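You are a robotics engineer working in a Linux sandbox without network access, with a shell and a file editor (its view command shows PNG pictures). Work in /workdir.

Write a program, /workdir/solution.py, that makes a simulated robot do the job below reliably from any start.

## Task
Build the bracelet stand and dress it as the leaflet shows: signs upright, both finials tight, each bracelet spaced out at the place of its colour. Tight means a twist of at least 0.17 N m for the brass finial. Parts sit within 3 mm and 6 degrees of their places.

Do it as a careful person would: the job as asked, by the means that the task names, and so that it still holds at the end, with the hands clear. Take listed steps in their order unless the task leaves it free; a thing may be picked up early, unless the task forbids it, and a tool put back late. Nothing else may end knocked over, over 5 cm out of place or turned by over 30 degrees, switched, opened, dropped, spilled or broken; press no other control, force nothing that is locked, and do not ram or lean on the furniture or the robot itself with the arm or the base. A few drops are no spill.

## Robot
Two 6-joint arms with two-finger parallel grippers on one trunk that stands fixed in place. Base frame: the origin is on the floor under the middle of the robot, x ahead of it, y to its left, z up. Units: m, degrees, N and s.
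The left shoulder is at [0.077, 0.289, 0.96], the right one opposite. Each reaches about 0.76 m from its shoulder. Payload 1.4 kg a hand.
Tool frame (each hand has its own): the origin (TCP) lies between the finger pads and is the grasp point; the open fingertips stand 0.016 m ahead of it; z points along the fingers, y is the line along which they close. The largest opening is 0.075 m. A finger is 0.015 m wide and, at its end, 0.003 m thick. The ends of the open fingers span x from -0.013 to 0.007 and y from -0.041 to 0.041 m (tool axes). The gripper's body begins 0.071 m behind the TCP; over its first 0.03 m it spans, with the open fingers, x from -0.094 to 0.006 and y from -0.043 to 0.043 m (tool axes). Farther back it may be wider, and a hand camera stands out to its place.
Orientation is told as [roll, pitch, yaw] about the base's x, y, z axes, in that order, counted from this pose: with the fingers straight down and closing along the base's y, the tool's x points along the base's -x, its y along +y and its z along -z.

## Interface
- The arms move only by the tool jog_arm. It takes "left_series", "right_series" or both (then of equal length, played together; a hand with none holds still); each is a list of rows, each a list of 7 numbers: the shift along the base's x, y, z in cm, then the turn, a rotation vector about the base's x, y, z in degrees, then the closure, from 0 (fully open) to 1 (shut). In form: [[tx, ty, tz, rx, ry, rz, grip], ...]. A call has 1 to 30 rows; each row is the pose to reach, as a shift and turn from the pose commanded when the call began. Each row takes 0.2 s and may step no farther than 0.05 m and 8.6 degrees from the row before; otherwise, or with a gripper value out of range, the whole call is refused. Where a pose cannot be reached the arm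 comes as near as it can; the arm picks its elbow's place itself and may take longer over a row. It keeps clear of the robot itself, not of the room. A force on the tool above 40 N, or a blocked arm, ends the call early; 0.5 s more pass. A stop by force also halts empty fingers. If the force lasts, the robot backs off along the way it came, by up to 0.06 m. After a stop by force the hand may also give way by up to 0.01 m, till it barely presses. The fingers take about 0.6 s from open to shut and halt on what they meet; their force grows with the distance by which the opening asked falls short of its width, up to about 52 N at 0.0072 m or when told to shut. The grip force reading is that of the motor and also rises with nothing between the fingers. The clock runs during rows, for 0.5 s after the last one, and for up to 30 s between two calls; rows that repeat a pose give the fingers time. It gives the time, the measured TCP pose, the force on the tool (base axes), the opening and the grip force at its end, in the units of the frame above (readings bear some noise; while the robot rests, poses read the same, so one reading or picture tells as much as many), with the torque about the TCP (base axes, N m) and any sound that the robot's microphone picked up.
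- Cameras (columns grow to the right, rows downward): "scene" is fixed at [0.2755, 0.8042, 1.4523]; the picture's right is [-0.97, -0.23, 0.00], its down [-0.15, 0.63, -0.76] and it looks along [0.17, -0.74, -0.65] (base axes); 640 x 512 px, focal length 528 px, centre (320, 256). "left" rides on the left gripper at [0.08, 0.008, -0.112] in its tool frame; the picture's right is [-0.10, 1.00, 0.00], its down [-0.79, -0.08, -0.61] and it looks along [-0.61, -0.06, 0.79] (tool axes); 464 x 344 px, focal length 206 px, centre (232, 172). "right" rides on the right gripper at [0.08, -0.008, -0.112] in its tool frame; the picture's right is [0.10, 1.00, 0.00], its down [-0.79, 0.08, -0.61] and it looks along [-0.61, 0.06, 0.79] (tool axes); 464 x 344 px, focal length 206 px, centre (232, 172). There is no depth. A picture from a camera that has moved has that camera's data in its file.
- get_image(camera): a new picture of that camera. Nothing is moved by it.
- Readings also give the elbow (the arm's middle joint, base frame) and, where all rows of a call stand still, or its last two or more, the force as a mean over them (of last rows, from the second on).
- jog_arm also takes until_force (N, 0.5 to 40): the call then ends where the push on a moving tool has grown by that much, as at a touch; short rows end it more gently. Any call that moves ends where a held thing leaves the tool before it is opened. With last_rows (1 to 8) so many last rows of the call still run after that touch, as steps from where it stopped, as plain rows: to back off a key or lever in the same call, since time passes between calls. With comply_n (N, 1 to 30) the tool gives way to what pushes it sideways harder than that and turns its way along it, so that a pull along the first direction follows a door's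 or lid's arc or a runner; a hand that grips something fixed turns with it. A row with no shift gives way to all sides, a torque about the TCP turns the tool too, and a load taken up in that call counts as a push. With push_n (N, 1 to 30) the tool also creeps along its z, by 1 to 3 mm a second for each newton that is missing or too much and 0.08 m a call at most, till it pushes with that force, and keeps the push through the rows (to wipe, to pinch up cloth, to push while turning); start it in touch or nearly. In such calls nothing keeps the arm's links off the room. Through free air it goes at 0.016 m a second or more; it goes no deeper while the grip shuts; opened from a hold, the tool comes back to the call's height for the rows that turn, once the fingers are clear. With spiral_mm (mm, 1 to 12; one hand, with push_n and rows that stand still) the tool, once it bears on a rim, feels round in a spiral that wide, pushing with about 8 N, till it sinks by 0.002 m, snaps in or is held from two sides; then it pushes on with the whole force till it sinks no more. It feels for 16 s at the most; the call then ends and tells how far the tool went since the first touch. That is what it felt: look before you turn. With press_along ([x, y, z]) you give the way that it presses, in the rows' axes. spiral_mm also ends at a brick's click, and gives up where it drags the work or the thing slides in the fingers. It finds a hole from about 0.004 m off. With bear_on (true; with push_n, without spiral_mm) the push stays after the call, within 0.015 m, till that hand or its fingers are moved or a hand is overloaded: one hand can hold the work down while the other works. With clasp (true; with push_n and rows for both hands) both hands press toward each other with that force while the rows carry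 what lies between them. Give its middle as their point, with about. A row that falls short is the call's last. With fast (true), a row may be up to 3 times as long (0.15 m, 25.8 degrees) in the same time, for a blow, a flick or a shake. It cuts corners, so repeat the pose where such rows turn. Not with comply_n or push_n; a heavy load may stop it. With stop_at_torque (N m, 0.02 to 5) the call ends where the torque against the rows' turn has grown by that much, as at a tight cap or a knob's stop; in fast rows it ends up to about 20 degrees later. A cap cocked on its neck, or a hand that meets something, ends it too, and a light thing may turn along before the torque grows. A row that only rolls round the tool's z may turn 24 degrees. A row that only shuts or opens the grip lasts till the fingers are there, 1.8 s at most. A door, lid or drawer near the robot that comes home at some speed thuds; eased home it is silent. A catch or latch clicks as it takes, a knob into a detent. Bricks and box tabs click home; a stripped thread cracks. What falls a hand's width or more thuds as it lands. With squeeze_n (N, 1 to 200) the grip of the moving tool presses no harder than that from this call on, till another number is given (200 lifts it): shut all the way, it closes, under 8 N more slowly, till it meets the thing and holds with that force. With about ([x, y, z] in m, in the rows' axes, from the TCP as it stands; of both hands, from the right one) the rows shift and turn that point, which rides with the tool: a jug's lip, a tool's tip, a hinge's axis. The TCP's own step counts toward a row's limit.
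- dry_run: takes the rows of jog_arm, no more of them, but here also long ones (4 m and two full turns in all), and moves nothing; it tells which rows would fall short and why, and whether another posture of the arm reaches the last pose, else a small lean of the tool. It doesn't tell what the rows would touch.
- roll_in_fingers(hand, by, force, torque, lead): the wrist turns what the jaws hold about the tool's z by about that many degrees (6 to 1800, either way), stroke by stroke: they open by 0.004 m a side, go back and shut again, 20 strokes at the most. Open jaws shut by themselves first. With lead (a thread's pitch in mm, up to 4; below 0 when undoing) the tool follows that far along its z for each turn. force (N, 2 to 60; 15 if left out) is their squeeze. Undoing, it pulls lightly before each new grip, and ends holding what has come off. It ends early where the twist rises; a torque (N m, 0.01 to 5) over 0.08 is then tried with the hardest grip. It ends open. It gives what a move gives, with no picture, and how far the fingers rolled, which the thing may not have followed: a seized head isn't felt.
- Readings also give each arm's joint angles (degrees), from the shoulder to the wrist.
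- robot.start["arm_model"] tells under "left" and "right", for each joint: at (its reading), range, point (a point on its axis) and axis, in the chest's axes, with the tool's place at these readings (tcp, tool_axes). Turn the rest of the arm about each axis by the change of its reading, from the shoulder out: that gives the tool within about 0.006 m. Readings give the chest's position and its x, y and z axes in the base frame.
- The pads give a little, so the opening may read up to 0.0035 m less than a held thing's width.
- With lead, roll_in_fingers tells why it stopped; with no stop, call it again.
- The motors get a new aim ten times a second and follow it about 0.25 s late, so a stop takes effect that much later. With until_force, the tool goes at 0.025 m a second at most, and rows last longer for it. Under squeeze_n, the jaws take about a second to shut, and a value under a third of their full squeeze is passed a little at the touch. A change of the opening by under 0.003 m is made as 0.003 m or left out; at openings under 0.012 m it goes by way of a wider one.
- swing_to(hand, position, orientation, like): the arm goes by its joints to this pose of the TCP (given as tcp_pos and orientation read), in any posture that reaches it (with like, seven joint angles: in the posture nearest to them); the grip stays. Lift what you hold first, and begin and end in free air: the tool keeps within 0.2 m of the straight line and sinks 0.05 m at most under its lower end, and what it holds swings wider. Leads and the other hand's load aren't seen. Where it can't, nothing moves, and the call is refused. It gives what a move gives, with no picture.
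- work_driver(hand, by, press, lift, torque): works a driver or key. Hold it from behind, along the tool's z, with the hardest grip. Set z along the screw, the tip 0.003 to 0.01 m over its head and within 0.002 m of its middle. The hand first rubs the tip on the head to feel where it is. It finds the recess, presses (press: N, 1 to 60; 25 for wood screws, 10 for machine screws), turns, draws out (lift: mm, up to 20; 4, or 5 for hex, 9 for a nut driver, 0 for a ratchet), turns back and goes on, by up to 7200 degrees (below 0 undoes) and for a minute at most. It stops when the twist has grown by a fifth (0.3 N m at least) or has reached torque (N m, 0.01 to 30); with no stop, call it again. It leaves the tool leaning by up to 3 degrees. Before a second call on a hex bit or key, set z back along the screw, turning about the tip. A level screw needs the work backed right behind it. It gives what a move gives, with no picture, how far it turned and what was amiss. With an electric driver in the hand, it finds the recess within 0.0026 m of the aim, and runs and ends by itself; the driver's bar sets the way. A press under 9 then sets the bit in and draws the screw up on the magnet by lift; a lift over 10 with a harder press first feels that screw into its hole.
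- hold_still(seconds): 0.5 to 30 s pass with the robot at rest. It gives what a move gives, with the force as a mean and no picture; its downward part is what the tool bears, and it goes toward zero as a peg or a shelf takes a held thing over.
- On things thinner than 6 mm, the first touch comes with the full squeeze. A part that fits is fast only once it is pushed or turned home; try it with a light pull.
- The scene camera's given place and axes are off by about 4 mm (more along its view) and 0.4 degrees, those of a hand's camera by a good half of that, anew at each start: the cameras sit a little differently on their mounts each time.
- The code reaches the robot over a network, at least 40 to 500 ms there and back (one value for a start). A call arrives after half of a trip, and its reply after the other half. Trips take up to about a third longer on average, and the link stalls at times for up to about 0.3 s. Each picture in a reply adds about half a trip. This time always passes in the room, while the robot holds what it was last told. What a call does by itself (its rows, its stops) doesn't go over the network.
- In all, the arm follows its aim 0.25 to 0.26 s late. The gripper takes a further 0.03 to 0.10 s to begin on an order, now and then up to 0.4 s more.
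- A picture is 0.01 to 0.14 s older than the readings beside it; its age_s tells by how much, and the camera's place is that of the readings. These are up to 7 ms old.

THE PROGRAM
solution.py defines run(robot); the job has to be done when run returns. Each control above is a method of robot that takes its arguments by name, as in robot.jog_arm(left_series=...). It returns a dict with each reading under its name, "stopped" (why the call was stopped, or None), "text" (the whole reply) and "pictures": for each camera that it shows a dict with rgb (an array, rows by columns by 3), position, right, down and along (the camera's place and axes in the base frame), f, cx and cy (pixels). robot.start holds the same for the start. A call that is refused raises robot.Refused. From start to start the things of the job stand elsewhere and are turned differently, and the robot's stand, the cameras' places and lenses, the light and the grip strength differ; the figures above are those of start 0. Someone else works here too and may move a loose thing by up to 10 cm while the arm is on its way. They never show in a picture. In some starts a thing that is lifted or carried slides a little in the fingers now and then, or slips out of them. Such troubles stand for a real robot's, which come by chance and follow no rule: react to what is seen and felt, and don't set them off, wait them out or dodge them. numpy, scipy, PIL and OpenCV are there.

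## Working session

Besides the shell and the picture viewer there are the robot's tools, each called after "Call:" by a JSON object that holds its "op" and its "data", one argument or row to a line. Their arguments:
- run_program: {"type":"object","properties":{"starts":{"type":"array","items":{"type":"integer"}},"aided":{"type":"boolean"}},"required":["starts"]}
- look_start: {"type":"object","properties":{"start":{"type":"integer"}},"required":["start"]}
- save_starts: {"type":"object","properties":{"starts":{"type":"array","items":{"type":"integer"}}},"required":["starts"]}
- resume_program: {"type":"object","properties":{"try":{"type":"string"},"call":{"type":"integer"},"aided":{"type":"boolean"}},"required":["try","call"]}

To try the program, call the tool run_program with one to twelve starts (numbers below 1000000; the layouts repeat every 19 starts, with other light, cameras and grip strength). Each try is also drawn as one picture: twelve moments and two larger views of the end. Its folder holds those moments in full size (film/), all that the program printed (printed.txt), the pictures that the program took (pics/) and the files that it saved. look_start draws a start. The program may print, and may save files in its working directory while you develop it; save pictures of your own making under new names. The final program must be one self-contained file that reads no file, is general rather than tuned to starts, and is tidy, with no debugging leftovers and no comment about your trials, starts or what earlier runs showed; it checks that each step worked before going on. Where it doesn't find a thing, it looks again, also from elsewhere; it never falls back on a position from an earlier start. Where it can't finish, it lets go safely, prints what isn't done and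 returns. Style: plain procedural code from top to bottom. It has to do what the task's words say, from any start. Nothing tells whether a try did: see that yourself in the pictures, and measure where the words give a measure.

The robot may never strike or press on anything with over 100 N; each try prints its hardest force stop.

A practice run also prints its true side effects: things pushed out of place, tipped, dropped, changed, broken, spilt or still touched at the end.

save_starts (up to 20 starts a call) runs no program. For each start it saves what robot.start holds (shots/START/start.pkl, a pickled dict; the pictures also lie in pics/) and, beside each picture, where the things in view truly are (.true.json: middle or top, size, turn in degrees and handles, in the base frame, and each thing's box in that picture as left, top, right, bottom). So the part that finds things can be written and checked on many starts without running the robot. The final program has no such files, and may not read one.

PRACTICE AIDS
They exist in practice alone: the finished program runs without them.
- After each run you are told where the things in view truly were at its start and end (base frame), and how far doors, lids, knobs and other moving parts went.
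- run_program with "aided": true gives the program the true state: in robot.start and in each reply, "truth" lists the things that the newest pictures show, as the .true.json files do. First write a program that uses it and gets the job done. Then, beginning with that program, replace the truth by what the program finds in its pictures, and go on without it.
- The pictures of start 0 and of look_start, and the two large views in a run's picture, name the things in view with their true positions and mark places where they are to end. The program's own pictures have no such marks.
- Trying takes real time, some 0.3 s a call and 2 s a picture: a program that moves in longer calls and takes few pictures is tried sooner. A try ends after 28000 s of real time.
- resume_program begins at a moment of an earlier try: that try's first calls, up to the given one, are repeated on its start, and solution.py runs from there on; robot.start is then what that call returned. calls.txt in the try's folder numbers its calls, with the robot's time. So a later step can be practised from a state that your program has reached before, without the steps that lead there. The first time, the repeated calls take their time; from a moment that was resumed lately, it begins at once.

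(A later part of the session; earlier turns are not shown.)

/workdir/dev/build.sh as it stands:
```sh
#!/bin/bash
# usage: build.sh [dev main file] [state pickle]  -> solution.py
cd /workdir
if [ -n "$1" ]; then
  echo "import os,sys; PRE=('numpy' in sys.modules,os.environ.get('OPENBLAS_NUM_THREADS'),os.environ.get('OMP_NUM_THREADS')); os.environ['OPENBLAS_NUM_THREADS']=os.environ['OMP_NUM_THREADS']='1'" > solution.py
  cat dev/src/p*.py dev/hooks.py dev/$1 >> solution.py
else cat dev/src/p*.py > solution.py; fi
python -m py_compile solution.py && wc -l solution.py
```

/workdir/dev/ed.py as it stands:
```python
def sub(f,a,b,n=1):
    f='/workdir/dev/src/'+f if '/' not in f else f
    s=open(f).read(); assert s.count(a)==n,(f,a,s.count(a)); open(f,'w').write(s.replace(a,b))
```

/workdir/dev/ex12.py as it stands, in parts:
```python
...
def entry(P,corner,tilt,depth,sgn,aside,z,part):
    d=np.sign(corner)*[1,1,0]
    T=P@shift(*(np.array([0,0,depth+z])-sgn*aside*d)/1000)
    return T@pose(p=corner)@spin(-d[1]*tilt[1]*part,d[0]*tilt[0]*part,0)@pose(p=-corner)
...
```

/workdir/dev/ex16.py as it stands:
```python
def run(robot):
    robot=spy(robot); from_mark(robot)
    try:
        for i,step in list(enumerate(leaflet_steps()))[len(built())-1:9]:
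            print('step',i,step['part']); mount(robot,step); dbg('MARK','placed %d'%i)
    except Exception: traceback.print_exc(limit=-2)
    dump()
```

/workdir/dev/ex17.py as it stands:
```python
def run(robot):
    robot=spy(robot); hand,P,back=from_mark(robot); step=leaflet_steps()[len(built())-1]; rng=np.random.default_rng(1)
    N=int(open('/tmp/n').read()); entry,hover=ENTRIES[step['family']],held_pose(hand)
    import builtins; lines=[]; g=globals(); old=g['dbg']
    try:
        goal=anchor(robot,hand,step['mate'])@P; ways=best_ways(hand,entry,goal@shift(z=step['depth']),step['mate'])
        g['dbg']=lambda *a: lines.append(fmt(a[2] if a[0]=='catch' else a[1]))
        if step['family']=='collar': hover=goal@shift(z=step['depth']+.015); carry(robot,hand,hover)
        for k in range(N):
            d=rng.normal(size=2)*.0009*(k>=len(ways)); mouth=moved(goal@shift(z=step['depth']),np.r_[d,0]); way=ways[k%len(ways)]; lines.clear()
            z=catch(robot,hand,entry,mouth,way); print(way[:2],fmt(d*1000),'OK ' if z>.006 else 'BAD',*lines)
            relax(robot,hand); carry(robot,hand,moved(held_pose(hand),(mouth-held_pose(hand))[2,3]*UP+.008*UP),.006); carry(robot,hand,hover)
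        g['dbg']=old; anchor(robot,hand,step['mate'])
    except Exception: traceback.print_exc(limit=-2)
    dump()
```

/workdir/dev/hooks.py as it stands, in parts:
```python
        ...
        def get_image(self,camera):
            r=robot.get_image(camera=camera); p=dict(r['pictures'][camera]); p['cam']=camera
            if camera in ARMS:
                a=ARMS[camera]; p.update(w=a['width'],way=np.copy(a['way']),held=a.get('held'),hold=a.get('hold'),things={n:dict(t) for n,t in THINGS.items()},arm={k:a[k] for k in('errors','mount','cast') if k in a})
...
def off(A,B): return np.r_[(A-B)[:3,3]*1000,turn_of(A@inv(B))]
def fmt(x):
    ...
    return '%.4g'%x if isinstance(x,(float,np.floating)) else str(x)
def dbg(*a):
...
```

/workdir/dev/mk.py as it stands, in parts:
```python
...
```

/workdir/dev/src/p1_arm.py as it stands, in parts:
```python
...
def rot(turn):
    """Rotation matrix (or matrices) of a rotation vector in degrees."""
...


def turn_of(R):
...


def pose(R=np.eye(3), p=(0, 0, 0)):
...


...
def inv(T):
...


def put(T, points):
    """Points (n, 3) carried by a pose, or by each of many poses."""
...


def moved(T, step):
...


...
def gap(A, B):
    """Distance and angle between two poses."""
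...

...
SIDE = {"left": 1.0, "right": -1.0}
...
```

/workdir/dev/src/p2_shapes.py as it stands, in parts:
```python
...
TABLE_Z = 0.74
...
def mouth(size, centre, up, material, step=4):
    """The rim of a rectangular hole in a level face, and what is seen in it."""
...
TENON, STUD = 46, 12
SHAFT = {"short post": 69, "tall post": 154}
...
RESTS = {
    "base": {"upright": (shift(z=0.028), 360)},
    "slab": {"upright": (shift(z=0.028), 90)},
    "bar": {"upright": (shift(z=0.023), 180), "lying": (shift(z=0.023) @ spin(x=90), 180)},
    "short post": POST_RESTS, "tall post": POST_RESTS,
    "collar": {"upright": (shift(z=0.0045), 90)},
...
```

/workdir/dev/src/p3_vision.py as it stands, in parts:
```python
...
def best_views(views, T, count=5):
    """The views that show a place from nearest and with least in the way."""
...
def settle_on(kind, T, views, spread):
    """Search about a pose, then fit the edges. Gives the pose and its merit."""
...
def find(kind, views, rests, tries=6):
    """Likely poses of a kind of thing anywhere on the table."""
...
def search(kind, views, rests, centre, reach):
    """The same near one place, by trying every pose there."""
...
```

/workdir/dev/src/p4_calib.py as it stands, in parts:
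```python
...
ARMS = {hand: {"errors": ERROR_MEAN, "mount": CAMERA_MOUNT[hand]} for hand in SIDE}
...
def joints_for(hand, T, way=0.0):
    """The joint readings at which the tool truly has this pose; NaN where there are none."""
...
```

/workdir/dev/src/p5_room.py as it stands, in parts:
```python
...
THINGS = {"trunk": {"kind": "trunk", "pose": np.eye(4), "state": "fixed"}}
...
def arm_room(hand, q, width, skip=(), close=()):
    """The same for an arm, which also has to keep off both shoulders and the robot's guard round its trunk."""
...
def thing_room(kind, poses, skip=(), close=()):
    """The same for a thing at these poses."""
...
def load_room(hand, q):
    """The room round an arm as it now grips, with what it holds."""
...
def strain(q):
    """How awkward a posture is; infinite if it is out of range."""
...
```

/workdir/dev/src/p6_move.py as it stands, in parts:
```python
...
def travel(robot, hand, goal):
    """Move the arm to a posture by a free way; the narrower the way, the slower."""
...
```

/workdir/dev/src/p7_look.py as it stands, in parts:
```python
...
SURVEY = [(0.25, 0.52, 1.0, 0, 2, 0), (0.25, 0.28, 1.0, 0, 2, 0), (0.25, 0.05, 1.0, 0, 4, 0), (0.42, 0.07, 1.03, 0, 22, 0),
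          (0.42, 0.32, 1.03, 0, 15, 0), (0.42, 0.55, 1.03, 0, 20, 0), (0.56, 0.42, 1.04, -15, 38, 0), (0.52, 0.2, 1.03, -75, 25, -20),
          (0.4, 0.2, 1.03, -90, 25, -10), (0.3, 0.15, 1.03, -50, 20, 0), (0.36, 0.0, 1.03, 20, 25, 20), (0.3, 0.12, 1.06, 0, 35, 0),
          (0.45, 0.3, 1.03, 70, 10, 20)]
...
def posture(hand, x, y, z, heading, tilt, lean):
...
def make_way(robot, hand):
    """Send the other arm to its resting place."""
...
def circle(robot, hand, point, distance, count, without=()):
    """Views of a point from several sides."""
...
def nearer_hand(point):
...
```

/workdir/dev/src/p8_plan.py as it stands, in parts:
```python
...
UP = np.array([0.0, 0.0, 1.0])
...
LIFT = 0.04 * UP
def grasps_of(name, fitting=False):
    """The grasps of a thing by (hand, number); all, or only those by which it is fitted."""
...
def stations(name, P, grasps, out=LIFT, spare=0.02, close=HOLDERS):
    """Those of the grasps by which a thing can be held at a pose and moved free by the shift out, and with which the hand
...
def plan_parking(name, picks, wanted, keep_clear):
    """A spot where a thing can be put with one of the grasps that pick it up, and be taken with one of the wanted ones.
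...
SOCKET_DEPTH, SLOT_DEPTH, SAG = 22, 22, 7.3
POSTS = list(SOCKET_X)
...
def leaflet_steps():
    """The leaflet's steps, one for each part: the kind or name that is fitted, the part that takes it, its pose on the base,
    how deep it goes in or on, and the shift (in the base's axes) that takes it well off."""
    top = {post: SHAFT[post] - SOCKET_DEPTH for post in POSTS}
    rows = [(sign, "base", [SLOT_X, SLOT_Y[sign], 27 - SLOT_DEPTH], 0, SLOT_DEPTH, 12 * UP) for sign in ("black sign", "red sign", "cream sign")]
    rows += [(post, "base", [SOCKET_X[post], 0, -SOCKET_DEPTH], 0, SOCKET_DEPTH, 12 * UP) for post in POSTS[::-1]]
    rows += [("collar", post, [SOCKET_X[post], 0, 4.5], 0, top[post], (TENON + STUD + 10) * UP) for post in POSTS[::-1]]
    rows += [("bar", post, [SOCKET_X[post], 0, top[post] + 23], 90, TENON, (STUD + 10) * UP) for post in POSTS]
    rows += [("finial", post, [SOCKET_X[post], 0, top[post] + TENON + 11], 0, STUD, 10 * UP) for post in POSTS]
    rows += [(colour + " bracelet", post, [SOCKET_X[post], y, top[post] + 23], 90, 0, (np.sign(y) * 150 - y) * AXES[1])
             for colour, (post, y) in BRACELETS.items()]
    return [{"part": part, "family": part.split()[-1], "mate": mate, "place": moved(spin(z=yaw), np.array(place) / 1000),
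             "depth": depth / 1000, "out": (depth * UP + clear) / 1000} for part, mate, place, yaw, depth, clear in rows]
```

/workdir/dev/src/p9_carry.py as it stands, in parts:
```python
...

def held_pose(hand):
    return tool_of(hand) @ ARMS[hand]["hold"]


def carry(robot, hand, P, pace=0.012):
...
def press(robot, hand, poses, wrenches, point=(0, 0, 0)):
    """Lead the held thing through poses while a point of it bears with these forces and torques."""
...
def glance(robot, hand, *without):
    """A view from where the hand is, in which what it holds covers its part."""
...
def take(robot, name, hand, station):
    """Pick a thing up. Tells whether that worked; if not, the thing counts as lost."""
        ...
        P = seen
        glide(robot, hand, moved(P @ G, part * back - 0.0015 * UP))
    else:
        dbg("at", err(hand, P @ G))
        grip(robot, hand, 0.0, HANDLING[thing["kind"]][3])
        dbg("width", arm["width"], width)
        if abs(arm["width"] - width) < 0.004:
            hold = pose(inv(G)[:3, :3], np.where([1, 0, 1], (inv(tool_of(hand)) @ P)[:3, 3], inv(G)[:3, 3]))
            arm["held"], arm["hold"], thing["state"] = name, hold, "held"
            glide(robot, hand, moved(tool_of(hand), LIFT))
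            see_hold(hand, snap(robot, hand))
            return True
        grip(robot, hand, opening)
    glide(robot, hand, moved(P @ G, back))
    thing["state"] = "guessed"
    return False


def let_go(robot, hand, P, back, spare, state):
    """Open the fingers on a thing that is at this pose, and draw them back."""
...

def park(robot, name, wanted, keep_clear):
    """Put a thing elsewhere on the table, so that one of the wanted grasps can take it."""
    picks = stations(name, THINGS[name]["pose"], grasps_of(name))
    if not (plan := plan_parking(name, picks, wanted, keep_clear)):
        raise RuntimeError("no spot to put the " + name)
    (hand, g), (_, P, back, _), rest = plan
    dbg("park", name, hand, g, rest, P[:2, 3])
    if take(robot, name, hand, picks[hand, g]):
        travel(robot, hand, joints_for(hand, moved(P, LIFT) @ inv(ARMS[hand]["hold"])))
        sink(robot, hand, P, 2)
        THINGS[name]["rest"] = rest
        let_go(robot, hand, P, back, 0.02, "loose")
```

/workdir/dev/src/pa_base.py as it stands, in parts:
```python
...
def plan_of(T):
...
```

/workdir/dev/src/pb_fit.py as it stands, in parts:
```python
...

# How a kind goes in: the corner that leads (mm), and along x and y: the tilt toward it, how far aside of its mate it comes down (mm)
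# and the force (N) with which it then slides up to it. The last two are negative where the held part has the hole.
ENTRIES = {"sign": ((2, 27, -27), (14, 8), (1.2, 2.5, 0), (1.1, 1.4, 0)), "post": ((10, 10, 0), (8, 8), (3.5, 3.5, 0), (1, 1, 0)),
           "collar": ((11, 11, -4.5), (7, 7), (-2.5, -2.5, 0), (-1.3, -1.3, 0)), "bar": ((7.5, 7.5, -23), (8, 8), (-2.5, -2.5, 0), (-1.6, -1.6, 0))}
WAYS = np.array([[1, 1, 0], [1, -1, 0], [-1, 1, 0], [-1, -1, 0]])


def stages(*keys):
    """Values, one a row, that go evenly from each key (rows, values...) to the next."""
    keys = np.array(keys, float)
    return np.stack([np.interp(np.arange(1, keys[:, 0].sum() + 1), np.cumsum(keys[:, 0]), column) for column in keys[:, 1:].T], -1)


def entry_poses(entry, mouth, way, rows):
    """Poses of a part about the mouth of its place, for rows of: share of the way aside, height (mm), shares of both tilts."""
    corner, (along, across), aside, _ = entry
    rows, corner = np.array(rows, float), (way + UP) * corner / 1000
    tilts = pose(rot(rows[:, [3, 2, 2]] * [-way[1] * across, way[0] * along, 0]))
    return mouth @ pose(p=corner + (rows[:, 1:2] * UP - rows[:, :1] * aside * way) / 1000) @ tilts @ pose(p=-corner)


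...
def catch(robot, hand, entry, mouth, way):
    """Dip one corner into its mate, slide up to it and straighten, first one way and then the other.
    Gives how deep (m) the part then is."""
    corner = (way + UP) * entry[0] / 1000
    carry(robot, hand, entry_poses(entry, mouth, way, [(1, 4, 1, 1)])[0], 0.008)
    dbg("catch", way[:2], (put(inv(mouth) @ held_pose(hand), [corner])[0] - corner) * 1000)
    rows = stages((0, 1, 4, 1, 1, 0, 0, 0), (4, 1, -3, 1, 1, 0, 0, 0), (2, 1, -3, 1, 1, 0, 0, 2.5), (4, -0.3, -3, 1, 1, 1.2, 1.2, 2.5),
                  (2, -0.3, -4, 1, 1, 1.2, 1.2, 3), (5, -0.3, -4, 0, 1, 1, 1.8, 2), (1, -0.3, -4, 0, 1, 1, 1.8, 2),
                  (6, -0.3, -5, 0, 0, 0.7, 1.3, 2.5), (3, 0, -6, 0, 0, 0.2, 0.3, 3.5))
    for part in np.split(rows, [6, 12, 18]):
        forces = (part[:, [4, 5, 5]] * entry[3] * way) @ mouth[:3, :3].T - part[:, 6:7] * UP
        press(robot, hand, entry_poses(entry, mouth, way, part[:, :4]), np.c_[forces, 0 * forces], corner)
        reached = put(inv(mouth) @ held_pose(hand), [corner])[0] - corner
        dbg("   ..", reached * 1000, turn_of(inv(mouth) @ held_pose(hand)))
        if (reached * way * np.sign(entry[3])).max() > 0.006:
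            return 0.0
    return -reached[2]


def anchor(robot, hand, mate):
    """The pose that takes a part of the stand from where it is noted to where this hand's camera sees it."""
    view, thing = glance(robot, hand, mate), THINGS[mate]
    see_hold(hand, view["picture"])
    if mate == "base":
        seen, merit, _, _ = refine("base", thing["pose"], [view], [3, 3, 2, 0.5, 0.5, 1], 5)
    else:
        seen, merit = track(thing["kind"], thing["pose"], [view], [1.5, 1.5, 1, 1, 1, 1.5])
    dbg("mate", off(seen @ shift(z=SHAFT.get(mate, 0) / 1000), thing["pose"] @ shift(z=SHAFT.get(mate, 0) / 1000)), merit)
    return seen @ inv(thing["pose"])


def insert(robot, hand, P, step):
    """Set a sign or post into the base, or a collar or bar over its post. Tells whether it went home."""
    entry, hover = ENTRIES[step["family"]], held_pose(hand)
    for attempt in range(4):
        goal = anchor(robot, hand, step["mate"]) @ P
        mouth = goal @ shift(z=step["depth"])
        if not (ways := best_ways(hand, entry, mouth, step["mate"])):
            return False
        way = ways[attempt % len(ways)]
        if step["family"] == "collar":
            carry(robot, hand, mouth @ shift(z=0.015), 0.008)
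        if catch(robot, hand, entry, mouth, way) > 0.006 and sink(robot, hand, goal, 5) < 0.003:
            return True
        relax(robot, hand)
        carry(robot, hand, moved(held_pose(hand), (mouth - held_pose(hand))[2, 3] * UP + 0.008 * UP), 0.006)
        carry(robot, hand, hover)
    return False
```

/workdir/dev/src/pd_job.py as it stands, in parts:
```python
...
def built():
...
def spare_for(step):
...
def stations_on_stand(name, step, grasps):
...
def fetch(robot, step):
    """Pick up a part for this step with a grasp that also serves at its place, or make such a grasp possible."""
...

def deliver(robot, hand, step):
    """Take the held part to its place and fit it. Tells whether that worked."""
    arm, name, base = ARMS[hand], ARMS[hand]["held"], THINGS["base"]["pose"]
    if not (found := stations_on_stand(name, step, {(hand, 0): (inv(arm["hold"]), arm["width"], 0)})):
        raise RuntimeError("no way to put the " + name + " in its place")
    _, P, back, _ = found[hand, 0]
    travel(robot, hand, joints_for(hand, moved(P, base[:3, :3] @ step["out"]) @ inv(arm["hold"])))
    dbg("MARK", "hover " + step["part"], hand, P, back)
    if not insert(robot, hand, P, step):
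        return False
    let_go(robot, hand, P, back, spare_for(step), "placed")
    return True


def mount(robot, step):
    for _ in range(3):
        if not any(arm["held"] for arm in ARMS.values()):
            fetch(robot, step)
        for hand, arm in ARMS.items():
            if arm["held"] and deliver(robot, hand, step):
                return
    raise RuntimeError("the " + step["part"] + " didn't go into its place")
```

```bash
cd /workdir; head -60 runs/033_start1/printed.txt
```

```text
step 3 tall post
  @ hover tall post 1
  hold [-0.4 -0.3 0.6 0.1 -0.3 -0.1] 0.7787 0.7061 0.019
  mate [0.2 0.1 0.1 -0.0 -0.1 0.1] 0.9434
  ways [0.1 inf 0.1 0.6]
  catch [-1.000 1.000] [-0.4 -2.2 2.6]
     .. [0.9 0.4 -8.6] [-7.5 -7.6 0.3]
     .. [-0.8 2.8 -9.7] [-7.5 -8.0 -0.0]
     .. [-0.8 3.6 -9.3] [-7.4 0.1 0.2]
     .. [-0.1 2.2 -13.6] [0.554 0.306 0.237]
  sunk [-1.0 1.1 -1.3 0.2 -0.1 -0.1]
  @ placed 3 11
step 4 short post
  take short post left [0.514 0.197 0.746] tool z [0.174 0.001 -0.985]
  seen [-0.6 -1.1 -0.0 -0.0 -0.0 0.1] 0.5213
  seen [-0.8 1.1 -0.1 -0.1 -0.0 -1.1] 0.6405
  at [0.5 -0.5 2.0 -0.1 -0.2 0.2]
  width 0.019 0.02
  hold [-1.0 0.5 -0.0 -0.2 -0.8 0.5] 0.7204 0.4522 0.019
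  @ hover short post 21
  hold [0.2 0.1 -0.4 -0.1 -0.2 0.1] 0.6929 0.6679 0.019
  mate [0.2 0.4 -0.3 -0.1 0.0 -0.0] 0.8468
  ways [inf inf 1.2 1.2]
  catch [-1.000 1.000] [0.7 -2.0 3.5]
     .. [1.9 -0.5 -8.8] [-7.4 -7.8 -0.0]
     .. [-0.2 1.0 -9.6] [-7.9 -8.2 -0.2]
     .. [0.3 2.9 -6.8] [-7.7 -0.4 0.1]
     .. [0.3 0.7 -11.7] [0.524 -0.185 -0.095]
  sunk [-0.3 -0.2 -0.1 0.1 -0.0 0.0]
  @ placed 4 31
step 5 collar
  park collar 1 left 5 upright [0.351 0.525]
  take collar 1 left [0.571 0.304 0.744] tool z [0.342 -0.010 -0.940]
  seen [-0.4 -0.2 0.1 0.0 -0.0 -0.2] 0.7989
  seen [-0.3 -0.2 -0.0 -0.0 0.0 0.1] -0.2286
  park collar 2 left 5 upright [0.351 0.525]
  take collar 2 left [0.588 0.147 0.744] tool z [0.208 -0.274 -0.939]
  seen [1.1 -0.4 0.1 -0.0 0.0 1.9] 0.8103
  seen [0.3 -0.6 0.1 0.0 -0.0 0.2] 0.8463
  at [-0.4 -0.1 2.0 0.1 -0.2 -0.1]
  width 0.039 0.04
  hold [0.1 0.1 0.6 -0.0 0.2 -0.0] 0.8248 0.5814 0.039
  sunk [-7.2 -3.5 1.3 -0.7 1.1 0.1]
  take collar 2 left [0.351 0.525 0.744] tool z [0.542 -0.542 -0.643]
  seen [-6.8 -7.7 0.9 -0.1 0.0 -0.3] 0.7908
  seen [0.4 0.6 0.6 0.0 0.0 0.1] 0.784
  at [-1.9 -3.1 -1.1 -0.8 0.2 -0.0]
  width 0.039 0.04
  hold [-0.1 -0.0 -0.0 -0.0 0.1 0.4] 0.617 0.5247 0.039
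Traceback (most recent call last):
  File "solution.py", line 1824, in mount
    if arm["held"] and deliver(robot, hand, step):
                       ~~~~~~~^^^^^^^^^^^^^^^^^^^
  File "solution.py", line 1809, in deliver
    raise RuntimeError("no way to put the " + name + " in its place")
RuntimeError: no way to put the collar 2 in its place
```

```bash
cd /workdir/dev; export OMP_NUM_THREADS=1 OPENBLAS_NUM_THREADS=1; python - <<'E'
from ed import sub
sub('p8_plan.py','''    rows += [("finial", post, ''','''    rows += [("finial", "bar", ''')
sub('p8_plan.py','''(colour + " bracelet", post, [''','''(colour + " bracelet", "bar", [''')
sub('p8_plan.py','''the kind or name that is fitted, the part that takes it,''','''the kind or name that is fitted, the kind that takes it,''')
sub('p9_carry.py','''            arm["held"], arm["hold"], thing["state"] = name, hold, "held"
''','''            arm["held"], arm["hold"], arm["grasp"], thing["state"] = name, hold, station[3], "held"
''')
s=open('src/p9_carry.py').read()
a=s.index('def park(')
s=s[:a]+'''def park(robot, name, wanted, keep_clear):
    """Put a thing elsewhere on the table, so that one of the wanted grasps can take it."""
    holder = holding()
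    picks = {(holder, 0): (0, None, None, ARMS[holder]["grasp"])} if holder else stations(name, THINGS[name]["pose"], grasps_of(name))
    if not (plan := plan_parking(name, picks, wanted, keep_clear)):
        raise RuntimeError("no spot to put the " + name)
    (hand, g), (_, P, back, _), rest = plan
    dbg("park", name, hand, g, rest, P[:2, 3])
    if holder or take(robot, name, hand, picks[hand, g]):
        travel(robot, hand, joints_for(hand, moved(P, LIFT) @ inv(ARMS[hand]["hold"])))
        carry(robot, hand, moved(P, -0.003 * UP), 0.006)
        dbg("down", off(held_pose(hand), P))
        THINGS[name]["rest"] = rest
        let_go(robot, hand, moved(P, (held_pose(hand) - P)[:3, 3] * [1, 1, 0]), back, 0.02, "loose")


def find_again(robot, name):
    """Look for a thing that isn't where it was: round that place first, then all over the table."""
    thing = THINGS[name]
    kind, centre = thing["kind"], np.r_[thing["pose"][:2, 3], TABLE_Z]
    views = circle(robot, nearer_hand(centre), centre, 0.3, 3)
    for everywhere in (False, True):
        for hand in SIDE if everywhere else ():
            make_way(robot, hand)
            for place in SURVEY:
                if load_room(hand, posture(hand, *place)) > 0.02:
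                    travel(robot, hand, posture(hand, *place))
                    views.append(glance(robot, hand))
        found = find(kind, views, RESTS[kind]) if everywhere else search(kind, views, RESTS[kind], centre, 0.13)
        for merit, rest, T in sorted(found, key=lambda entry: -entry[0])[:3]:
            dbg("candidate", name, merit, rest, T[:3, 3])
            if merit > 0.25:
                near = circle(robot, nearer_hand(T[:3, 3]), T[:3, 3], 0.22, 2)
                T, merit = settle_on(kind, T, near + best_views(views, T, 2), [3, 3, 0, 0, 0, 3])
                dbg("   closer", merit, T[:3, 3])
                if merit > 0.42:
                    return thing.update(pose=T, rest=rest, state="loose")
    raise RuntimeError("the " + name + " is nowhere to be seen")


def take_note_of_losses(robot):
    """Note a thing that has left the fingers, and look for all that is lost."""
    for hand, arm in ARMS.items():
        if arm["held"] and arm["width"] < arm["grasp"][1] - 0.005:
            THINGS[arm["held"]].update(pose=held_pose(hand), state="guessed")
            arm["held"] = None
    for name in [name for name, thing in THINGS.items() if thing["state"] == "guessed"]:
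        find_again(robot, name)
'''
s=s.replace('''def held_pose(hand):''','''def holding():
    return next((hand for hand, arm in ARMS.items() if arm["held"]), None)


def held_pose(hand):''')
open('src/p9_carry.py','w').write(s)
s=open('src/pb_fit.py').read()
s=s.replace('def insert(robot, hand, P, step):','def insert(robot, hand, P, step, mate):').replace('step["mate"]','mate')
s+='''

def thread(robot, hand, P, step, mate):
    """Pass a bracelet over the end of its bar, along to its place, and down onto the bar."""
    carry(robot, hand, moved(anchor(robot, hand, mate) @ P, THINGS["base"]["pose"][:3, :3] @ step["out"]), 0.008)
    carry(robot, hand, anchor(robot, hand, mate) @ P, 0.008)
    goal = anchor(robot, hand, mate) @ P
    carry(robot, hand, moved(goal, -(SAG + 1) / 1000 * UP), 0.004)
    dbg("hung", off(held_pose(hand), goal))
    return True
'''
open('src/pb_fit.py','w').write(s)
s=open('src/pd_job.py').read()
a=s.index('def deliver(')
s=s[:a]+'''def deliver(robot, hand, step):
    """Take the held part to its place and fit it, or put it down if it is held amiss. Tells whether it was fitted."""
    arm, name, base = ARMS[hand], ARMS[hand]["held"], THINGS["base"]["pose"]
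    if not (found := stations_on_stand(name, step, {(hand, 0): arm["grasp"]})):
        park(robot, name, stations_on_stand(name, step, grasps_of(name, True)), [plan_of(base)])
        return False
    _, P, back, _ = found[hand, 0]
    mate = min((other for other in built() if THINGS[other]["kind"] == step["mate"]), key=lambda other: gap(THINGS[other]["pose"], P)[0])
    travel(robot, hand, joints_for(hand, moved(P, base[:3, :3] @ step["out"]) @ inv(arm["hold"])))
    dbg("MARK", "hover " + step["part"], hand, P, back)
    if not {"bracelet": thread, "finial": screw_on}.get(step["family"], insert)(robot, hand, P, step, mate):
        return False
    let_go(robot, hand, P, back, spare_for(step), "placed")
    return True


def mount(robot, step):
    """Do one step of the leaflet, with further tries after any mishap."""
    for _ in range(10):
        try:
            take_note_of_losses(robot)
            if not holding():
                fetch(robot, step)
            if holding() and deliver(robot, holding(), step):
                return
        except (RuntimeError, robot.Refused) as trouble:
            print(f"{step['part']}: {trouble}")
    raise RuntimeError("the " + step["part"] + " didn't go into its place")
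'''
open('src/pd_job.py','w').write(s)
open('src/pc_screw.py','w').write('''

def screw_on(robot, hand, P, step, mate):
    raise KeyError
''')
E
sed -i 's/\[len(built())-1:9\]/[len(built())-1:]/' ex16.py; python mk.py 33; python mk.py 33 3; ./build.sh ex16.py
```

```text
[(0, 'hover tall post', 313), (1, 'placed 3', 323), (2, 'hover short post', 333), (3, 'placed 4', 343)]
033_start1 placed 4 call 343
1949 solution.py
```

Call:
{"op": "resume_program", "data": {
  "try": "033_start1",
  "call": 343
}}

```text
start 1: the program ran to its end; ended at 1665 s after 317 calls; force stops 0; side effects: bar collar high is still touched; picture: runs/034_start1/film.png
truly, at the start (base frame, m): weighted stand base middle [0.469, -0.025, 0.754], turned 80.0 degrees; short oak post middle [0.505, 0.2, 0.809], turned -90.0 degrees; square brass collar middle [0.582, 0.15, 0.744], turned 129.0 degrees; velvet bar middle [0.401, 0.306, 0.763], turned -90.0 degrees; tall oak post middle [0.505, 0.26, 0.852], turned -90.0 degrees; square brass collar middle [0.563, 0.307, 0.744], turned 179.0 degrees; velvet bar middle [0.39, -0.308, 0.763], turned -90.0 degrees; sign plate middle [0.51, -0.245, 0.773], turned -90.0 degrees; sign plate middle [0.55, -0.245, 0.773], turned -90.0 degrees; sign plate middle [0.47, -0.245, 0.773], turned -90.0 degrees; wide laced bracelet middle [0.276, -0.363, 0.778], turned -103.0 degrees; wide laced bracelet middle [0.251, 0.143, 0.75], turned 166.0 degrees; wide laced bracelet middle [0.297, 0.334, 0.778], turned -87.0 degrees; wide laced bracelet middle [0.285, -0.052, 0.75], turned -156.0 degrees; wide laced bracelet middle [0.299, 0.286, 0.778], turned -87.0 degrees; wide laced bracelet middle [0.264, 0.472, 0.75], turned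 96.0 degrees
truly, at the end (base frame, m): weighted stand base middle [0.363, 0.014, 0.754], turned -88.0 degrees; short oak post middle [0.333, 0.013, 0.809], turned -88.0 degrees; square brass collar middle [0.582, 0.15, 0.744], turned 129.0 degrees; velvet bar middle [0.401, 0.306, 0.763], turned -90.0 degrees; tall oak post middle [0.429, 0.015, 0.852], turned -88.0 degrees; square brass collar middle [0.425, 0.019, 0.964], turned -178.0 degrees; velvet bar middle [0.39, -0.308, 0.763], turned -90.0 degrees; sign plate middle [0.275, 0.075, 0.773], turned -89.0 degrees; sign plate middle [0.277, 0.011, 0.773], turned -89.0 degrees; sign plate middle [0.279, -0.054, 0.773], turned -89.0 degrees; wide laced bracelet middle [0.276, -0.363, 0.778], turned -103.0 degrees; wide laced bracelet middle [0.297, 0.334, 0.778], turned -87.0 degrees; wide laced bracelet middle [0.356, -0.523, 0.774], turned -158.0 degrees; wide laced bracelet middle [0.299, 0.286, 0.778], turned -87.0 degrees; wide laced bracelet middle [0.264, 0.472, 0.75], turned 96.0 degrees; wide laced bracelet middle [0.251, -0.183, 0.75], turned -106.0 degrees
. [-5.5 6.2 -1.5] [7.7 7.3 0.7]
  @ hover collar 249
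  hold [-0.1 0.0 0.1 -0.0 0.1 -0.1] 0.6781 0.6613 0.039
  mate [-1.5 -2.5 0.5 0.7 -0.3 -0.0] 0.6405
  ways [1.0 1.3 1.0 1.2]
  catch [-1.000 1.000] [-4.6 1.5 0.8]
     .. [-0.6 0.5 -1.4] [-7.2 -7.6 -0.4]
     .. [4.9 -7.4 -8.5] [-8.0 -6.8 -0.7]
  hold [-0.1 0.0 0.1 -0.0 0.1 -0.1] 0.6722 0.6724 0.039
  mate [0.5 -2.2 0.5 0.6 -0.0 -0.3] 0.7558
  ways [1.2 1.1 1.1 1.0]
  catch [1.000 -1.000] [2.0 -6.1 0.3]
     .. [3.1 -2.2 -2.0] [7.2 6.9 -0.1]
     .. [-3.8 6.7 -2.1] [7.8 7.0 0.8]
  hold [-0.1 0.0 0.1 -0.0 0.1 -0.1] 0.673 0.6612 0.039
  mate [-0.6 -0.1 -0.3 0.0 -0.0 0.4] 0.6793
  ways [1.1 1.2 1.0 1.1]
  catch [-1.000 -1.000] [-4.4 -4.7 0.9]
     .. [-1.6 -2.5 -0.7] [7.6 -7.1 -0.3]
     .. [4.4 4.4 -0.6] [8.8 -7.6 -0.3]
     .. [1.1 7.6 -7.1] [8.8 -0.2 -0.1]
  hold [-0.1 0.0 0.1 -0.0 0.1 -0.1] 0.6657 0.6668 0.039
  mate [-0.4 0.5 -0.5 -0.2 -0.1 0.1] 0.6832
  ways [1.1 1.2 1.0 1.1]
  catch [1.000 -1.000] [1.0 -5.7 0.7]
     .. [3.7 -2.2 -0.8] [7.6 6.8 -0.2]
     .. [-6.0 6.6 -0.7] [7.8 7.2 0.7]
  @ hover collar 283
  hold [-0.1 0.0 0.1 -0.0 0.1 -0.1] 0.6925 0.6632 0.039
  mate [-0.9 -1.9 0.1 0.5 -0.2 -0.3] 0.6517
  ways [1.1 1.3 1.0 1.2]
  catch [-1.000 1.000] [-4.1 1.8 1.9]
     .. [-0.2 0.9 -1.1] [-7.0 -7.5 -0.3]
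     .. [6.2 -3.9 -1.6] [-7.0 -7.9 -0.9]
  hold [-0.1 0.0 0.1 -0.0 0.1 -0.1] 0.6756 0.6605 0.039
  mate [0.5 -0.7 0.1 0.2 -0.0 -0.2] 0.6759
  ways [1.2 1.1 1.1 1.0]
  catch [-1.000 1.000] [-4.2 -0.4 0.3]
     .. [-3.0 1.5 -1.5] [-7.3 -7.4 -0.1]
     .. [6.3 -7.2 -1.6] [-8.0 -7.5 -0.6]
  hold [-0.1 0.0 0.1 -0.0 0.1 -0.1] 0.6634 0.67 0.039
  mate [-0.2 -1.5 0.3 0.4 -0.2 -0.4] 0.696
  ways [1.1 1.2 1.0 1.1]
  catch [1.000 1.000] [2.3 -1.4 2.1]
     .. [2.6 4.6 -1.4] [-6.2 6.9 -0.0]
     .. [-4.0 -4.0 -2.3] [-7.5 7.5 0.1]
     .. [-3.6 -8.8 1.4] [-8.4 0.3 0.0]
  hold [-0.1 0.0 0.1 -0.0 0.1 -0.1] 0.6767 0.6642 0.039
  mate [-0.1 -1.2 0.4 0.4 -0.0 -0.3] 0.6608
  ways [1.2 1.2 1.0 1.1]
  catch [1.000 -1.000] [1.9 -5.9 -0.3]
     .. [4.9 -3.0 -1.5] [7.2 6.5 -0.2]
     .. [-5.2 5.7 -2.3] [7.7 7.1 0.9]
     .. [-5.6 7.9 1.2] [8.3 0.5 0.9]
Traceback (most recent call last):
  File "solution.py", line 1947, in run
    print('step',i,step['part']); mount(robot,step); dbg('MARK','placed %d'%i)
                                  ~~~~~^^^^^^^^^^^^
  File "solution.py", line 1886, in mount
    raise RuntimeError("the " + step["part"] + " didn't go into its place")
RuntimeError: the collar didn't go into its place
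```

```bash
cd /workdir; head -40 runs/034_start1/printed.txt
```

```text
step 5 collar
  park collar 1 left 5 upright [0.351 0.525]
  take collar 1 left [0.571 0.304 0.744] tool z [0.342 -0.010 -0.940]
  seen [-0.2 0.3 0.0 -0.0 -0.0 -0.2] 0.8287
  seen [-0.1 0.3 -0.0 0.0 0.0 0.0] -0.2281
  candidate collar 1 0.6211 upright [0.615 0.247 0.745]
     closer 0.6188 [0.615 0.246 0.745]
  park collar 1 left 6 upright [0.351 0.525]
  take collar 1 left [0.615 0.246 0.745] tool z [0.499 -0.014 -0.866]
  seen [0.1 1.1 -0.1 0.0 0.0 -0.3] 0.8232
  seen [0.3 -1.3 -0.0 0.0 -0.0 0.1] 0.7935
  at [0.0 0.5 2.7 -0.2 -0.1 0.1]
  width 0.039 0.04
  hold [-0.1 0.1 0.0 -0.0 0.2 0.2] 0.8174 0.7789 0.039
  down [-1.4 -1.7 1.2 -0.1 -0.2 -0.3]
  take collar 1 left [0.350 0.523 0.744] tool z [0.542 -0.542 -0.643]
  seen [-0.2 -3.2 1.0 -0.1 -0.0 -0.3] 0.7903
  seen [0.2 0.8 0.6 -0.0 0.0 0.1] 0.7569
  at [2.4 3.0 -0.3 0.9 -0.6 -0.2]
  width 0.039 0.04
  hold [-0.4 -0.0 -0.2 0.0 -0.8 0.0] 0.6145 0.4353 0.039
  @ hover collar 42
  hold [0.2 0.0 -0.0 0.1 0.8 -0.3] 0.6716 0.598 0.039
  mate [-0.6 -0.3 0.1 0.1 -0.2 -0.1] 0.6552
  ways [1.1 1.2 1.0 1.1]
  catch [-1.000 1.000] [-4.4 0.6 0.7]
     .. [-0.9 1.2 -0.9] [-6.9 -7.5 -0.2]
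     .. [7.3 -6.2 -1.2] [-7.5 -7.8 -0.8]
  hold [0.2 -0.0 -0.0 0.0 0.7 -0.2] 0.7217 0.633 0.039
  mate [0.5 -0.6 0.4 0.2 0.0 -0.2] 0.6522
  ways [1.2 1.1 1.1 1.0]
  catch [-1.000 1.000] [-5.3 0.3 1.0]
     .. [-0.8 1.0 -1.4] [-7.1 -7.4 -0.3]
     .. [6.4 -6.0 -1.5] [-7.8 -7.6 -0.9]
  hold [0.1 -0.0 0.0 0.0 0.6 -0.3] 0.7024 0.6361 0.039
  mate [-0.3 -1.1 0.2 0.3 -0.1 -0.1] 0.649
  ways [1.1 1.2 1.0 1.1]
  catch [1.000 1.000] [1.5 -0.7 1.9]
     .. [4.4 3.4 -1.1] [-6.7 6.8 0.1]
     .. [-4.0 -4.6 -2.0] [-7.7 7.5 0.3]
```

```bash
cd /workdir/dev; export OMP_NUM_THREADS=1 OPENBLAS_NUM_THREADS=1; python - <<'E'
from ed import sub
sub('pb_fit.py','"collar": ((11, 11, -4.5), (7, 7),','"collar": ((11, 11, -4.5), (12, 12),')
sub('pb_fit.py','.max() > 0.006:','.max() > 0.012:')
sub('/workdir/dev/ex17.py','''        g['dbg']=lambda *a: lines.append(fmt(a[2] if a[0]=='catch' else a[1]))
''','''        def spydbg(*a):
            lines.append(fmt(a[2] if a[0]=='catch' else a[1]))
            if N<6:
                T=robot.get_image(camera=hand).get('truth') or []; lines.append(str([(t['name'][:9],t['centre'],t['yaw'],t['tilt']) for t in T if t['centre'][2]>.8 and 'short' not in t['name']])+'\\n')
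        g['dbg']=spydbg
''')
E
python mk.py 34 0; echo 4 > /tmp/n; ./build.sh ex17.py
```

```text
034_start1 hover collar call 385
1961 solution.py
```

Call:
{"op": "resume_program", "data": {
  "try": "034_start1",
  "call": 385,
  "aided": true
}}

```text
start 1: the program ran to its end; ended at 1129 s after 55 calls; force stops 0; side effects: bar collar high is still touched; picture: runs/035_start1/film.png
truly, at the start (base frame, m): weighted stand base middle [0.469, -0.025, 0.754], turned 80.0 degrees; short oak post middle [0.505, 0.2, 0.809], turned -90.0 degrees; square brass collar middle [0.582, 0.15, 0.744], turned 129.0 degrees; velvet bar middle [0.401, 0.306, 0.763], turned -90.0 degrees; tall oak post middle [0.505, 0.26, 0.852], turned -90.0 degrees; square brass collar middle [0.563, 0.307, 0.744], turned 179.0 degrees; velvet bar middle [0.39, -0.308, 0.763], turned -90.0 degrees; sign plate middle [0.51, -0.245, 0.773], turned -90.0 degrees; sign plate middle [0.55, -0.245, 0.773], turned -90.0 degrees; sign plate middle [0.47, -0.245, 0.773], turned -90.0 degrees; wide laced bracelet middle [0.276, -0.363, 0.778], turned -103.0 degrees; wide laced bracelet middle [0.251, 0.143, 0.75], turned 166.0 degrees; wide laced bracelet middle [0.297, 0.334, 0.778], turned -87.0 degrees; wide laced bracelet middle [0.285, -0.052, 0.75], turned -156.0 degrees; wide laced bracelet middle [0.299, 0.286, 0.778], turned -87.0 degrees; wide laced bracelet middle [0.264, 0.472, 0.75], turned 96.0 degrees
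truly, at the end (base frame, m): weighted stand base middle [0.363, 0.014, 0.754], turned -88.0 degrees; short oak post middle [0.333, 0.013, 0.809], turned -88.0 degrees; square brass collar middle [0.582, 0.15, 0.744], turned 129.0 degrees; velvet bar middle [0.401, 0.306, 0.763], turned -90.0 degrees; tall oak post middle [0.428, 0.016, 0.852], turned -89.0 degrees; square brass collar middle [0.424, 0.017, 0.914], turned -179.0 degrees; velvet bar middle [0.39, -0.308, 0.763], turned -90.0 degrees; sign plate middle [0.275, 0.075, 0.773], turned -89.0 degrees; sign plate middle [0.277, 0.011, 0.773], turned -89.0 degrees; sign plate middle [0.279, -0.053, 0.773], turned -88.0 degrees; wide laced bracelet middle [0.276, -0.363, 0.778], turned -103.0 degrees; wide laced bracelet middle [0.297, 0.334, 0.778], turned -87.0 degrees; wide laced bracelet middle [0.356, -0.523, 0.774], turned -158.0 degrees; wide laced bracelet middle [0.299, 0.286, 0.778], turned -87.0 degrees; wide laced bracelet middle [0.264, 0.472, 0.75], turned 96.0 degrees; wide laced bracelet middle [0.251, -0.183, 0.75], turned -106.0 degrees
0.000 0.000] BAD [2.1 -1.4 2.3] [('tall oak ', [0.429, 0.015, 0.852], -88.0, 0), ('square br', [0.429, 0.013, 0.911], -178.0, 18)]
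 [5.3 0.7 -2.6] [('tall oak ', [0.429, 0.014, 0.852], -88.0, 2), ('square br', [0.431, 0.009, 0.906], -178.0, 17)]
 [-5.0 -3.6 -4.0] [('tall oak ', [0.426, 0.018, 0.852], -88.0, 2), ('square br', [0.426, 0.017, 0.906], -177.0, 18)]
 [-5.3 -7.3 1.4] [('tall oak ', [0.424, 0.02, 0.852], -88.0, 4), ('square br', [0.423, 0.021, 0.909], -178.0, 14)]
 [1.4 1.1 0.9] [('tall oak ', [0.429, 0.015, 0.852], -88.0, 0), ('square br', [0.43, 0.013, 0.906], -179.0, 0)]

[-1  1] [0.000 -0.000] OK  [-4.1 -0.4 2.2] [('tall oak ', [0.429, 0.017, 0.852], -90.0, 1), ('square br', [0.429, 0.02, 0.91], -180.0, 17)]
 [-2.6 2.2 -3.0] [('tall oak ', [0.429, 0.016, 0.852], -90.0, 0), ('square br', [0.432, 0.019, 0.906], 180.0, 17)]
 [6.7 -7.2 -3.2] [('tall oak ', [0.425, 0.011, 0.852], -88.0, 4), ('square br', [0.424, 0.011, 0.906], 179.0, 18)]
 [6.7 -8.5 -4.6] [('tall oak ', [0.424, 0.012, 0.852], -88.0, 4), ('square br', [0.423, 0.009, 0.902], -179.0, 14)]
 [-2.8 -6.6 -21.3] [('tall oak ', [0.424, 0.018, 0.852], -88.0, 3), ('square br', [0.423, 0.018, 0.883], -178.0, 3)]

[-1 -1] [0.000 0.000] OK  [-4.6 -4.4 -0.7] [('tall oak ', [0.426, 0.017, 0.852], -88.0, 2), ('square br', [0.422, 0.02, 0.907], -177.0, 15)]
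 [-1.9 -2.6 -2.9] [('tall oak ', [0.428, 0.016, 0.852], -89.0, 1), ('square br', [0.424, 0.018, 0.906], -178.0, 17)]
 [3.0 3.6 -2.7] [('tall oak ', [0.431, 0.013, 0.852], -88.0, 2), ('square br', [0.43, 0.014, 0.906], -178.0, 18)]
 [2.5 7.6 -5.4] [('tall oak ', [0.433, 0.014, 0.852], -88.0, 3), ('square br', [0.434, 0.013, 0.901], -179.0, 13)]
 [-7.1 -0.7 -17.3] [('tall oak ', [0.428, 0.021, 0.852], -88.0, 3), ('square br', [0.428, 0.022, 0.886], -178.0, 3)]

[ 1 -1] [-0.000 0.000] BAD [1.9 -5.5 0.1] [('tall oak ', [0.426, 0.015, 0.852], -88.0, 2), ('square br', [0.422, 0.012, 0.908], -180.0, 17)]
 [3.4 -2.8 -3.2] [('tall oak ', [0.428, 0.014, 0.852], -88.0, 1), ('square br', [0.425, 0.011, 0.906], -180.0, 17)]
 [-7.0 8.0 -3.4] [('tall oak ', [0.433, 0.019, 0.852], -88.0, 3), ('square br', [0.433, 0.019, 0.906], -179.0, 18)]
 [-7.5 9.7 1.6] [('tall oak ', [0.434, 0.02, 0.852], -88.0, 4), ('square br', [0.435, 0.022, 0.909], -178.0, 13)]
 [3.1 4.1 1.8] [('tall oak ', [0.431, 0.014, 0.852], -88.0, 1), ('square br', [0.433, 0.012, 0.907], -179.0, 2)]

  hold [-0.0 -0.0 0.1 0.0 0.2 -0.1] 0.593 0.5653 0.039
  mate [-1.2 -1.3 0.1 0.4 -0.5 -0.1] 0.7034
```

```bash
cd /workdir/dev; export OMP_NUM_THREADS=1 OPENBLAS_NUM_THREADS=1; python - <<'E'
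from ed import sub
s=open('src/pb_fit.py').read()
a=s.index('# How a kind goes in'); b=s.index('def stages')
s=s[:a]+'''# How a kind goes in: the corner that leads (mm), and along x and y: the tilt toward it, how far aside of its mate it comes down (mm)
# and the force (N) with which it then slides up to it. The last two are negative where the held part has the hole.
ENTRIES = {"sign": ((2, 27, -27), (14, 8), (1.2, 2.5, 0), (1.1, 1.4, 0)), "post": ((10, 10, 0), (8, 8), (3.5, 3.5, 0), (1, 1, 0)),
           "collar": ((11, 11, -4.5), (9, 9), (-2, -2, 0), (-1.2, -1.2, 0)), "bar": ((7.5, 7.5, -23), (8, 8), (-2.5, -2.5, 0), (-1.4, -1.4, 0))}
WAYS = np.array([[1, 1, 0], [1, -1, 0], [-1, 1, 0], [-1, -1, 0]])
# A post leans in its socket by this share of its height before it resists.
POST_PLAY = 0.045
# The entry in stages: rows; shares of the way aside and of the mate's play; height (mm); shares of both tilts; shares of both
# sideways forces; and the downward force (N).
ENTRY_STAGES = [(0, 1, 0.5, 4, 1, 1, 0, 0, 0), (4, 1, 0.5, -3, 1, 1, 0, 0, 0), (2, 1, 0.5, -3, 1, 1, 0, 0, 2.5),
                (4, -0.3, -1, -3, 1, 1, 1.2, 1.2, 2.5), (2, -0.3, -1, -4, 1, 1, 1.2, 1.2, 2.5),
                (5, -0.3, -1, -4, 0, 1, 1, 1.8, 2), (1, -0.3, -1, -4, 0, 1, 1, 1.8, 2),
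                (6, -0.3, -1, -5, 0, 0, 0.7, 1.3, 2.5), (3, 0, -0.3, -6, 0, 0, 0.2, 0.3, 3.5)]


'''+s[b:]
a=s.index('def entry_poses'); b=s.index('def anchor')
s=s[:a]+'''def entry_poses(entry, mouth, way):
    """Poses of a part about the mouth of its place, row by row, the forces on its leading corner, and that corner."""
    corner, (along, across), aside, force, play = entry
    rows, corner = stages(*ENTRY_STAGES), (way + UP) * corner / 1000
    places = rows[:, 2:3] * UP + (rows[:, 1:2] * play - rows[:, :1] * aside) * way
    tilts = pose(rot(rows[:, [4, 3, 3]] * [-way[1] * across, way[0] * along, 0]))
    forces = (rows[:, [5, 6, 6]] * force * way) @ mouth[:3, :3].T - rows[:, 7:] * UP
    return mouth @ pose(p=corner + places / 1000) @ tilts @ pose(p=-corner), forces, corner


def best_ways(hand, entry, mouth, mate):
    """The corners toward which the held part can be tilted, first the one with the most room."""
    costs = []
    for way in WAYS:
        poses = entry_poses(entry, mouth, way)[0][::3]
        q = joints_for(hand, poses @ inv(ARMS[hand]["hold"]))
        room = min(arm_room(hand, q, ARMS[hand]["width"], [mate] * (mate in POSTS)).min(), thing_room(THINGS[ARMS[hand]["held"]]["kind"], poses, [mate]).min())
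        costs.append(strain(q).max() + 100 * max(0.015 - room, 0) if room > 0 else np.inf)
    dbg("ways", np.array(costs))
    return [WAYS[k] for k in np.argsort(costs) if np.isfinite(costs[k])]


def catch(robot, hand, entry, mouth, way):
    """Dip one corner into its mate, slide up to it and straighten, first one way and then the other.
    Gives how deep (m) the part then is."""
    poses, forces, corner = entry_poses(entry, mouth, way)
    carry(robot, hand, moved(poses[0], 0.002 * UP), 0.008)
    dbg("catch", way[:2], (put(inv(mouth) @ held_pose(hand), [corner])[0] - corner) * 1000)
    for part in np.split(np.arange(len(poses)), [6, 12, 18]):
        press(robot, hand, poses[part], np.c_[forces, 0 * forces][part], corner)
        reached = put(inv(mouth) @ held_pose(hand), [corner])[0] - corner
        dbg("   ..", reached * 1000, turn_of(inv(mouth) @ held_pose(hand)))
        if (reached * way * np.sign(entry[3])).max() > 0.007 + entry[4] / 1000:
            return 0.0
    return -reached[2]


def entry_for(step, mate):
    return *ENTRIES[step["family"]], POST_PLAY * (SHAFT[mate] + TENON * (step["family"] == "bar")) if mate in POSTS else 0


'''+s[b:]
s=s.replace('entry, hover = ENTRIES[step["family"]], held_pose(hand)','entry, hover = entry_for(step, mate), held_pose(hand)')
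open('src/pb_fit.py','w').write(s)
sub('/workdir/dev/ex17.py',"entry,hover=ENTRIES[step['family']],held_pose(hand)","mate=min((o for o in built() if THINGS[o]['kind']==step['mate']),key=lambda o:gap(THINGS[o]['pose'],P)[0]); entry,hover=entry_for(step,mate),held_pose(hand)")
sub('/workdir/dev/ex17.py',"anchor(robot,hand,step['mate'])","anchor(robot,hand,mate)",2)
sub('/workdir/dev/ex17.py',",step['mate'])\n",",mate)\n")
E
echo 12 > /tmp/n; ./build.sh ex17.py
```

```text
1971 solution.py
```

Call:
{"op": "resume_program", "data": {
  "try": "034_start1",
  "call": 385
}}

```text
start 1: the program ran to its end; ended at 1289 s after 99 calls; force stops 0; side effects: bar collar high is still touched; picture: runs/036_start1/film.png
truly, at the start (base frame, m): weighted stand base middle [0.469, -0.025, 0.754], turned 80.0 degrees; short oak post middle [0.505, 0.2, 0.809], turned -90.0 degrees; square brass collar middle [0.582, 0.15, 0.744], turned 129.0 degrees; velvet bar middle [0.401, 0.306, 0.763], turned -90.0 degrees; tall oak post middle [0.505, 0.26, 0.852], turned -90.0 degrees; square brass collar middle [0.563, 0.307, 0.744], turned 179.0 degrees; velvet bar middle [0.39, -0.308, 0.763], turned -90.0 degrees; sign plate middle [0.51, -0.245, 0.773], turned -90.0 degrees; sign plate middle [0.55, -0.245, 0.773], turned -90.0 degrees; sign plate middle [0.47, -0.245, 0.773], turned -90.0 degrees; wide laced bracelet middle [0.276, -0.363, 0.778], turned -103.0 degrees; wide laced bracelet middle [0.251, 0.143, 0.75], turned 166.0 degrees; wide laced bracelet middle [0.297, 0.334, 0.778], turned -87.0 degrees; wide laced bracelet middle [0.285, -0.052, 0.75], turned -156.0 degrees; wide laced bracelet middle [0.299, 0.286, 0.778], turned -87.0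 degrees; wide laced bracelet middle [0.264, 0.472, 0.75], turned 96.0 degrees
truly, at the end (base frame, m): weighted stand base middle [0.363, 0.014, 0.754], turned -88.0 degrees; short oak post middle [0.333, 0.013, 0.809], turned -88.0 degrees; square brass collar middle [0.582, 0.15, 0.744], turned 129.0 degrees; velvet bar middle [0.401, 0.306, 0.763], turned -90.0 degrees; tall oak post middle [0.429, 0.016, 0.852], turned -88.0 degrees; square brass collar middle [0.427, 0.018, 0.914], turned -178.0 degrees; velvet bar middle [0.39, -0.308, 0.763], turned -90.0 degrees; sign plate middle [0.275, 0.075, 0.773], turned -89.0 degrees; sign plate middle [0.277, 0.011, 0.773], turned -89.0 degrees; sign plate middle [0.279, -0.053, 0.773], turned -88.0 degrees; wide laced bracelet middle [0.276, -0.363, 0.778], turned -103.0 degrees; wide laced bracelet middle [0.297, 0.334, 0.778], turned -87.0 degrees; wide laced bracelet middle [0.356, -0.523, 0.774], turned -158.0 degrees; wide laced bracelet middle [0.299, 0.286, 0.778], turned -87.0 degrees; wide laced bracelet middle [0.264, 0.472, 0.75], turned 96.0 degrees; wide laced bracelet middle [0.251, -0.183, 0.75], turned -106.0 degrees
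  hold [0.2 0.0 -0.0 0.0 0.8 -0.3] 0.68 0.5899 0.039
  mate [-0.8 -0.4 0.2 0.1 -0.2 -0.0] 0.6483
  ways [0.2 0.2 0.3 0.3]
[ 1 -1] [0.000 0.000] OK  [5.1 -8.4 1.1] [7.2 -5.8 -2.3] [-8.3 9.9 -1.9] [-11.0 10.3 -6.9] [-8.0 5.3 -17.1]
[1 1] [0.000 -0.000] OK  [5.3 2.7 3.2] [5.4 6.2 -2.1] [-8.8 -9.0 -6.6] [-9.7 -8.8 -6.9] [-7.3 -7.6 -22.2]
[-1  1] [0.000 0.000] OK  [-7.5 4.1 1.3] [-4.2 3.7 -2.0] [7.9 -8.4 -7.3] [8.2 -9.9 -6.2] [-0.9 -6.7 -19.4]
[-1 -1] [-0.000 0.000] OK  [-6.8 -6.8 0.7] [-4.4 -4.5 -1.6] [6.2 7.7 -7.7] [6.1 8.7 -7.2] [-2.2 -0.2 -21.9]
[ 1 -1] [0.328 0.265] OK  [4.1 -8.3 0.7] [7.1 -5.5 -2.3] [-9.9 9.6 -7.2] [-10.4 9.8 -7.4] [-7.6 4.6 -16.0]
[1 1] [0.026 0.492] OK  [4.3 2.4 2.8] [4.9 3.9 -2.0] [-8.9 -8.1 -6.4] [-8.5 -9.0 -6.9] [-7.4 -6.8 -22.4]
[-1  1] [-0.663 -0.147] OK  [-6.9 3.0 1.3] [-4.7 4.8 -1.9] [8.2 -8.1 -7.1] [8.2 -9.2 -6.7] [-0.4 -6.1 -19.8]
[-1 -1] [-0.434 0.539] OK  [-8.0 -7.0 0.4] [-4.8 -4.0 -1.9] [7.2 7.1 -7.4] [7.4 8.9 -7.1] [-3.7 2.6 -21.5]
[ 1 -1] [0.036 -0.263] OK  [4.2 -8.2 0.1] [7.7 -5.1 -1.9] [-8.3 9.5 -1.9] [-11.1 9.8 -6.8] [-8.9 5.0 -16.8]
[1 1] [-0.704 -0.231] OK  [5.9 2.3 2.6] [5.2 5.4 -2.0] [-9.5 -7.4 -6.2] [-8.9 -9.0 -6.5] [-8.5 -6.3 -22.7]
[-1  1] [0.007 -0.248] OK  [-7.7 2.4 -0.1] [-3.8 3.4 -1.9] [9.0 -8.5 -7.4] [8.5 -9.8 -6.9] [-1.0 -6.8 -16.5]
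[-1 -1] [1.2 0.9] OK  [-6.1 -8.0 0.6] [-3.0 -4.3 -1.9] [7.8 6.3 -7.7] [7.4 7.2 -7.4] [-3.3 -0.3 -21.0]
  hold [0.0 -0.0 0.1 0.0 0.4 -0.2] 0.6959 0.663 0.039
  mate [-0.2 -0.8 0.6 0.2 -0.0 0.2] 0.6838
```

```bash
cd /workdir/dev; ./build.sh ex16.py
```

```text
1959 solution.py
```

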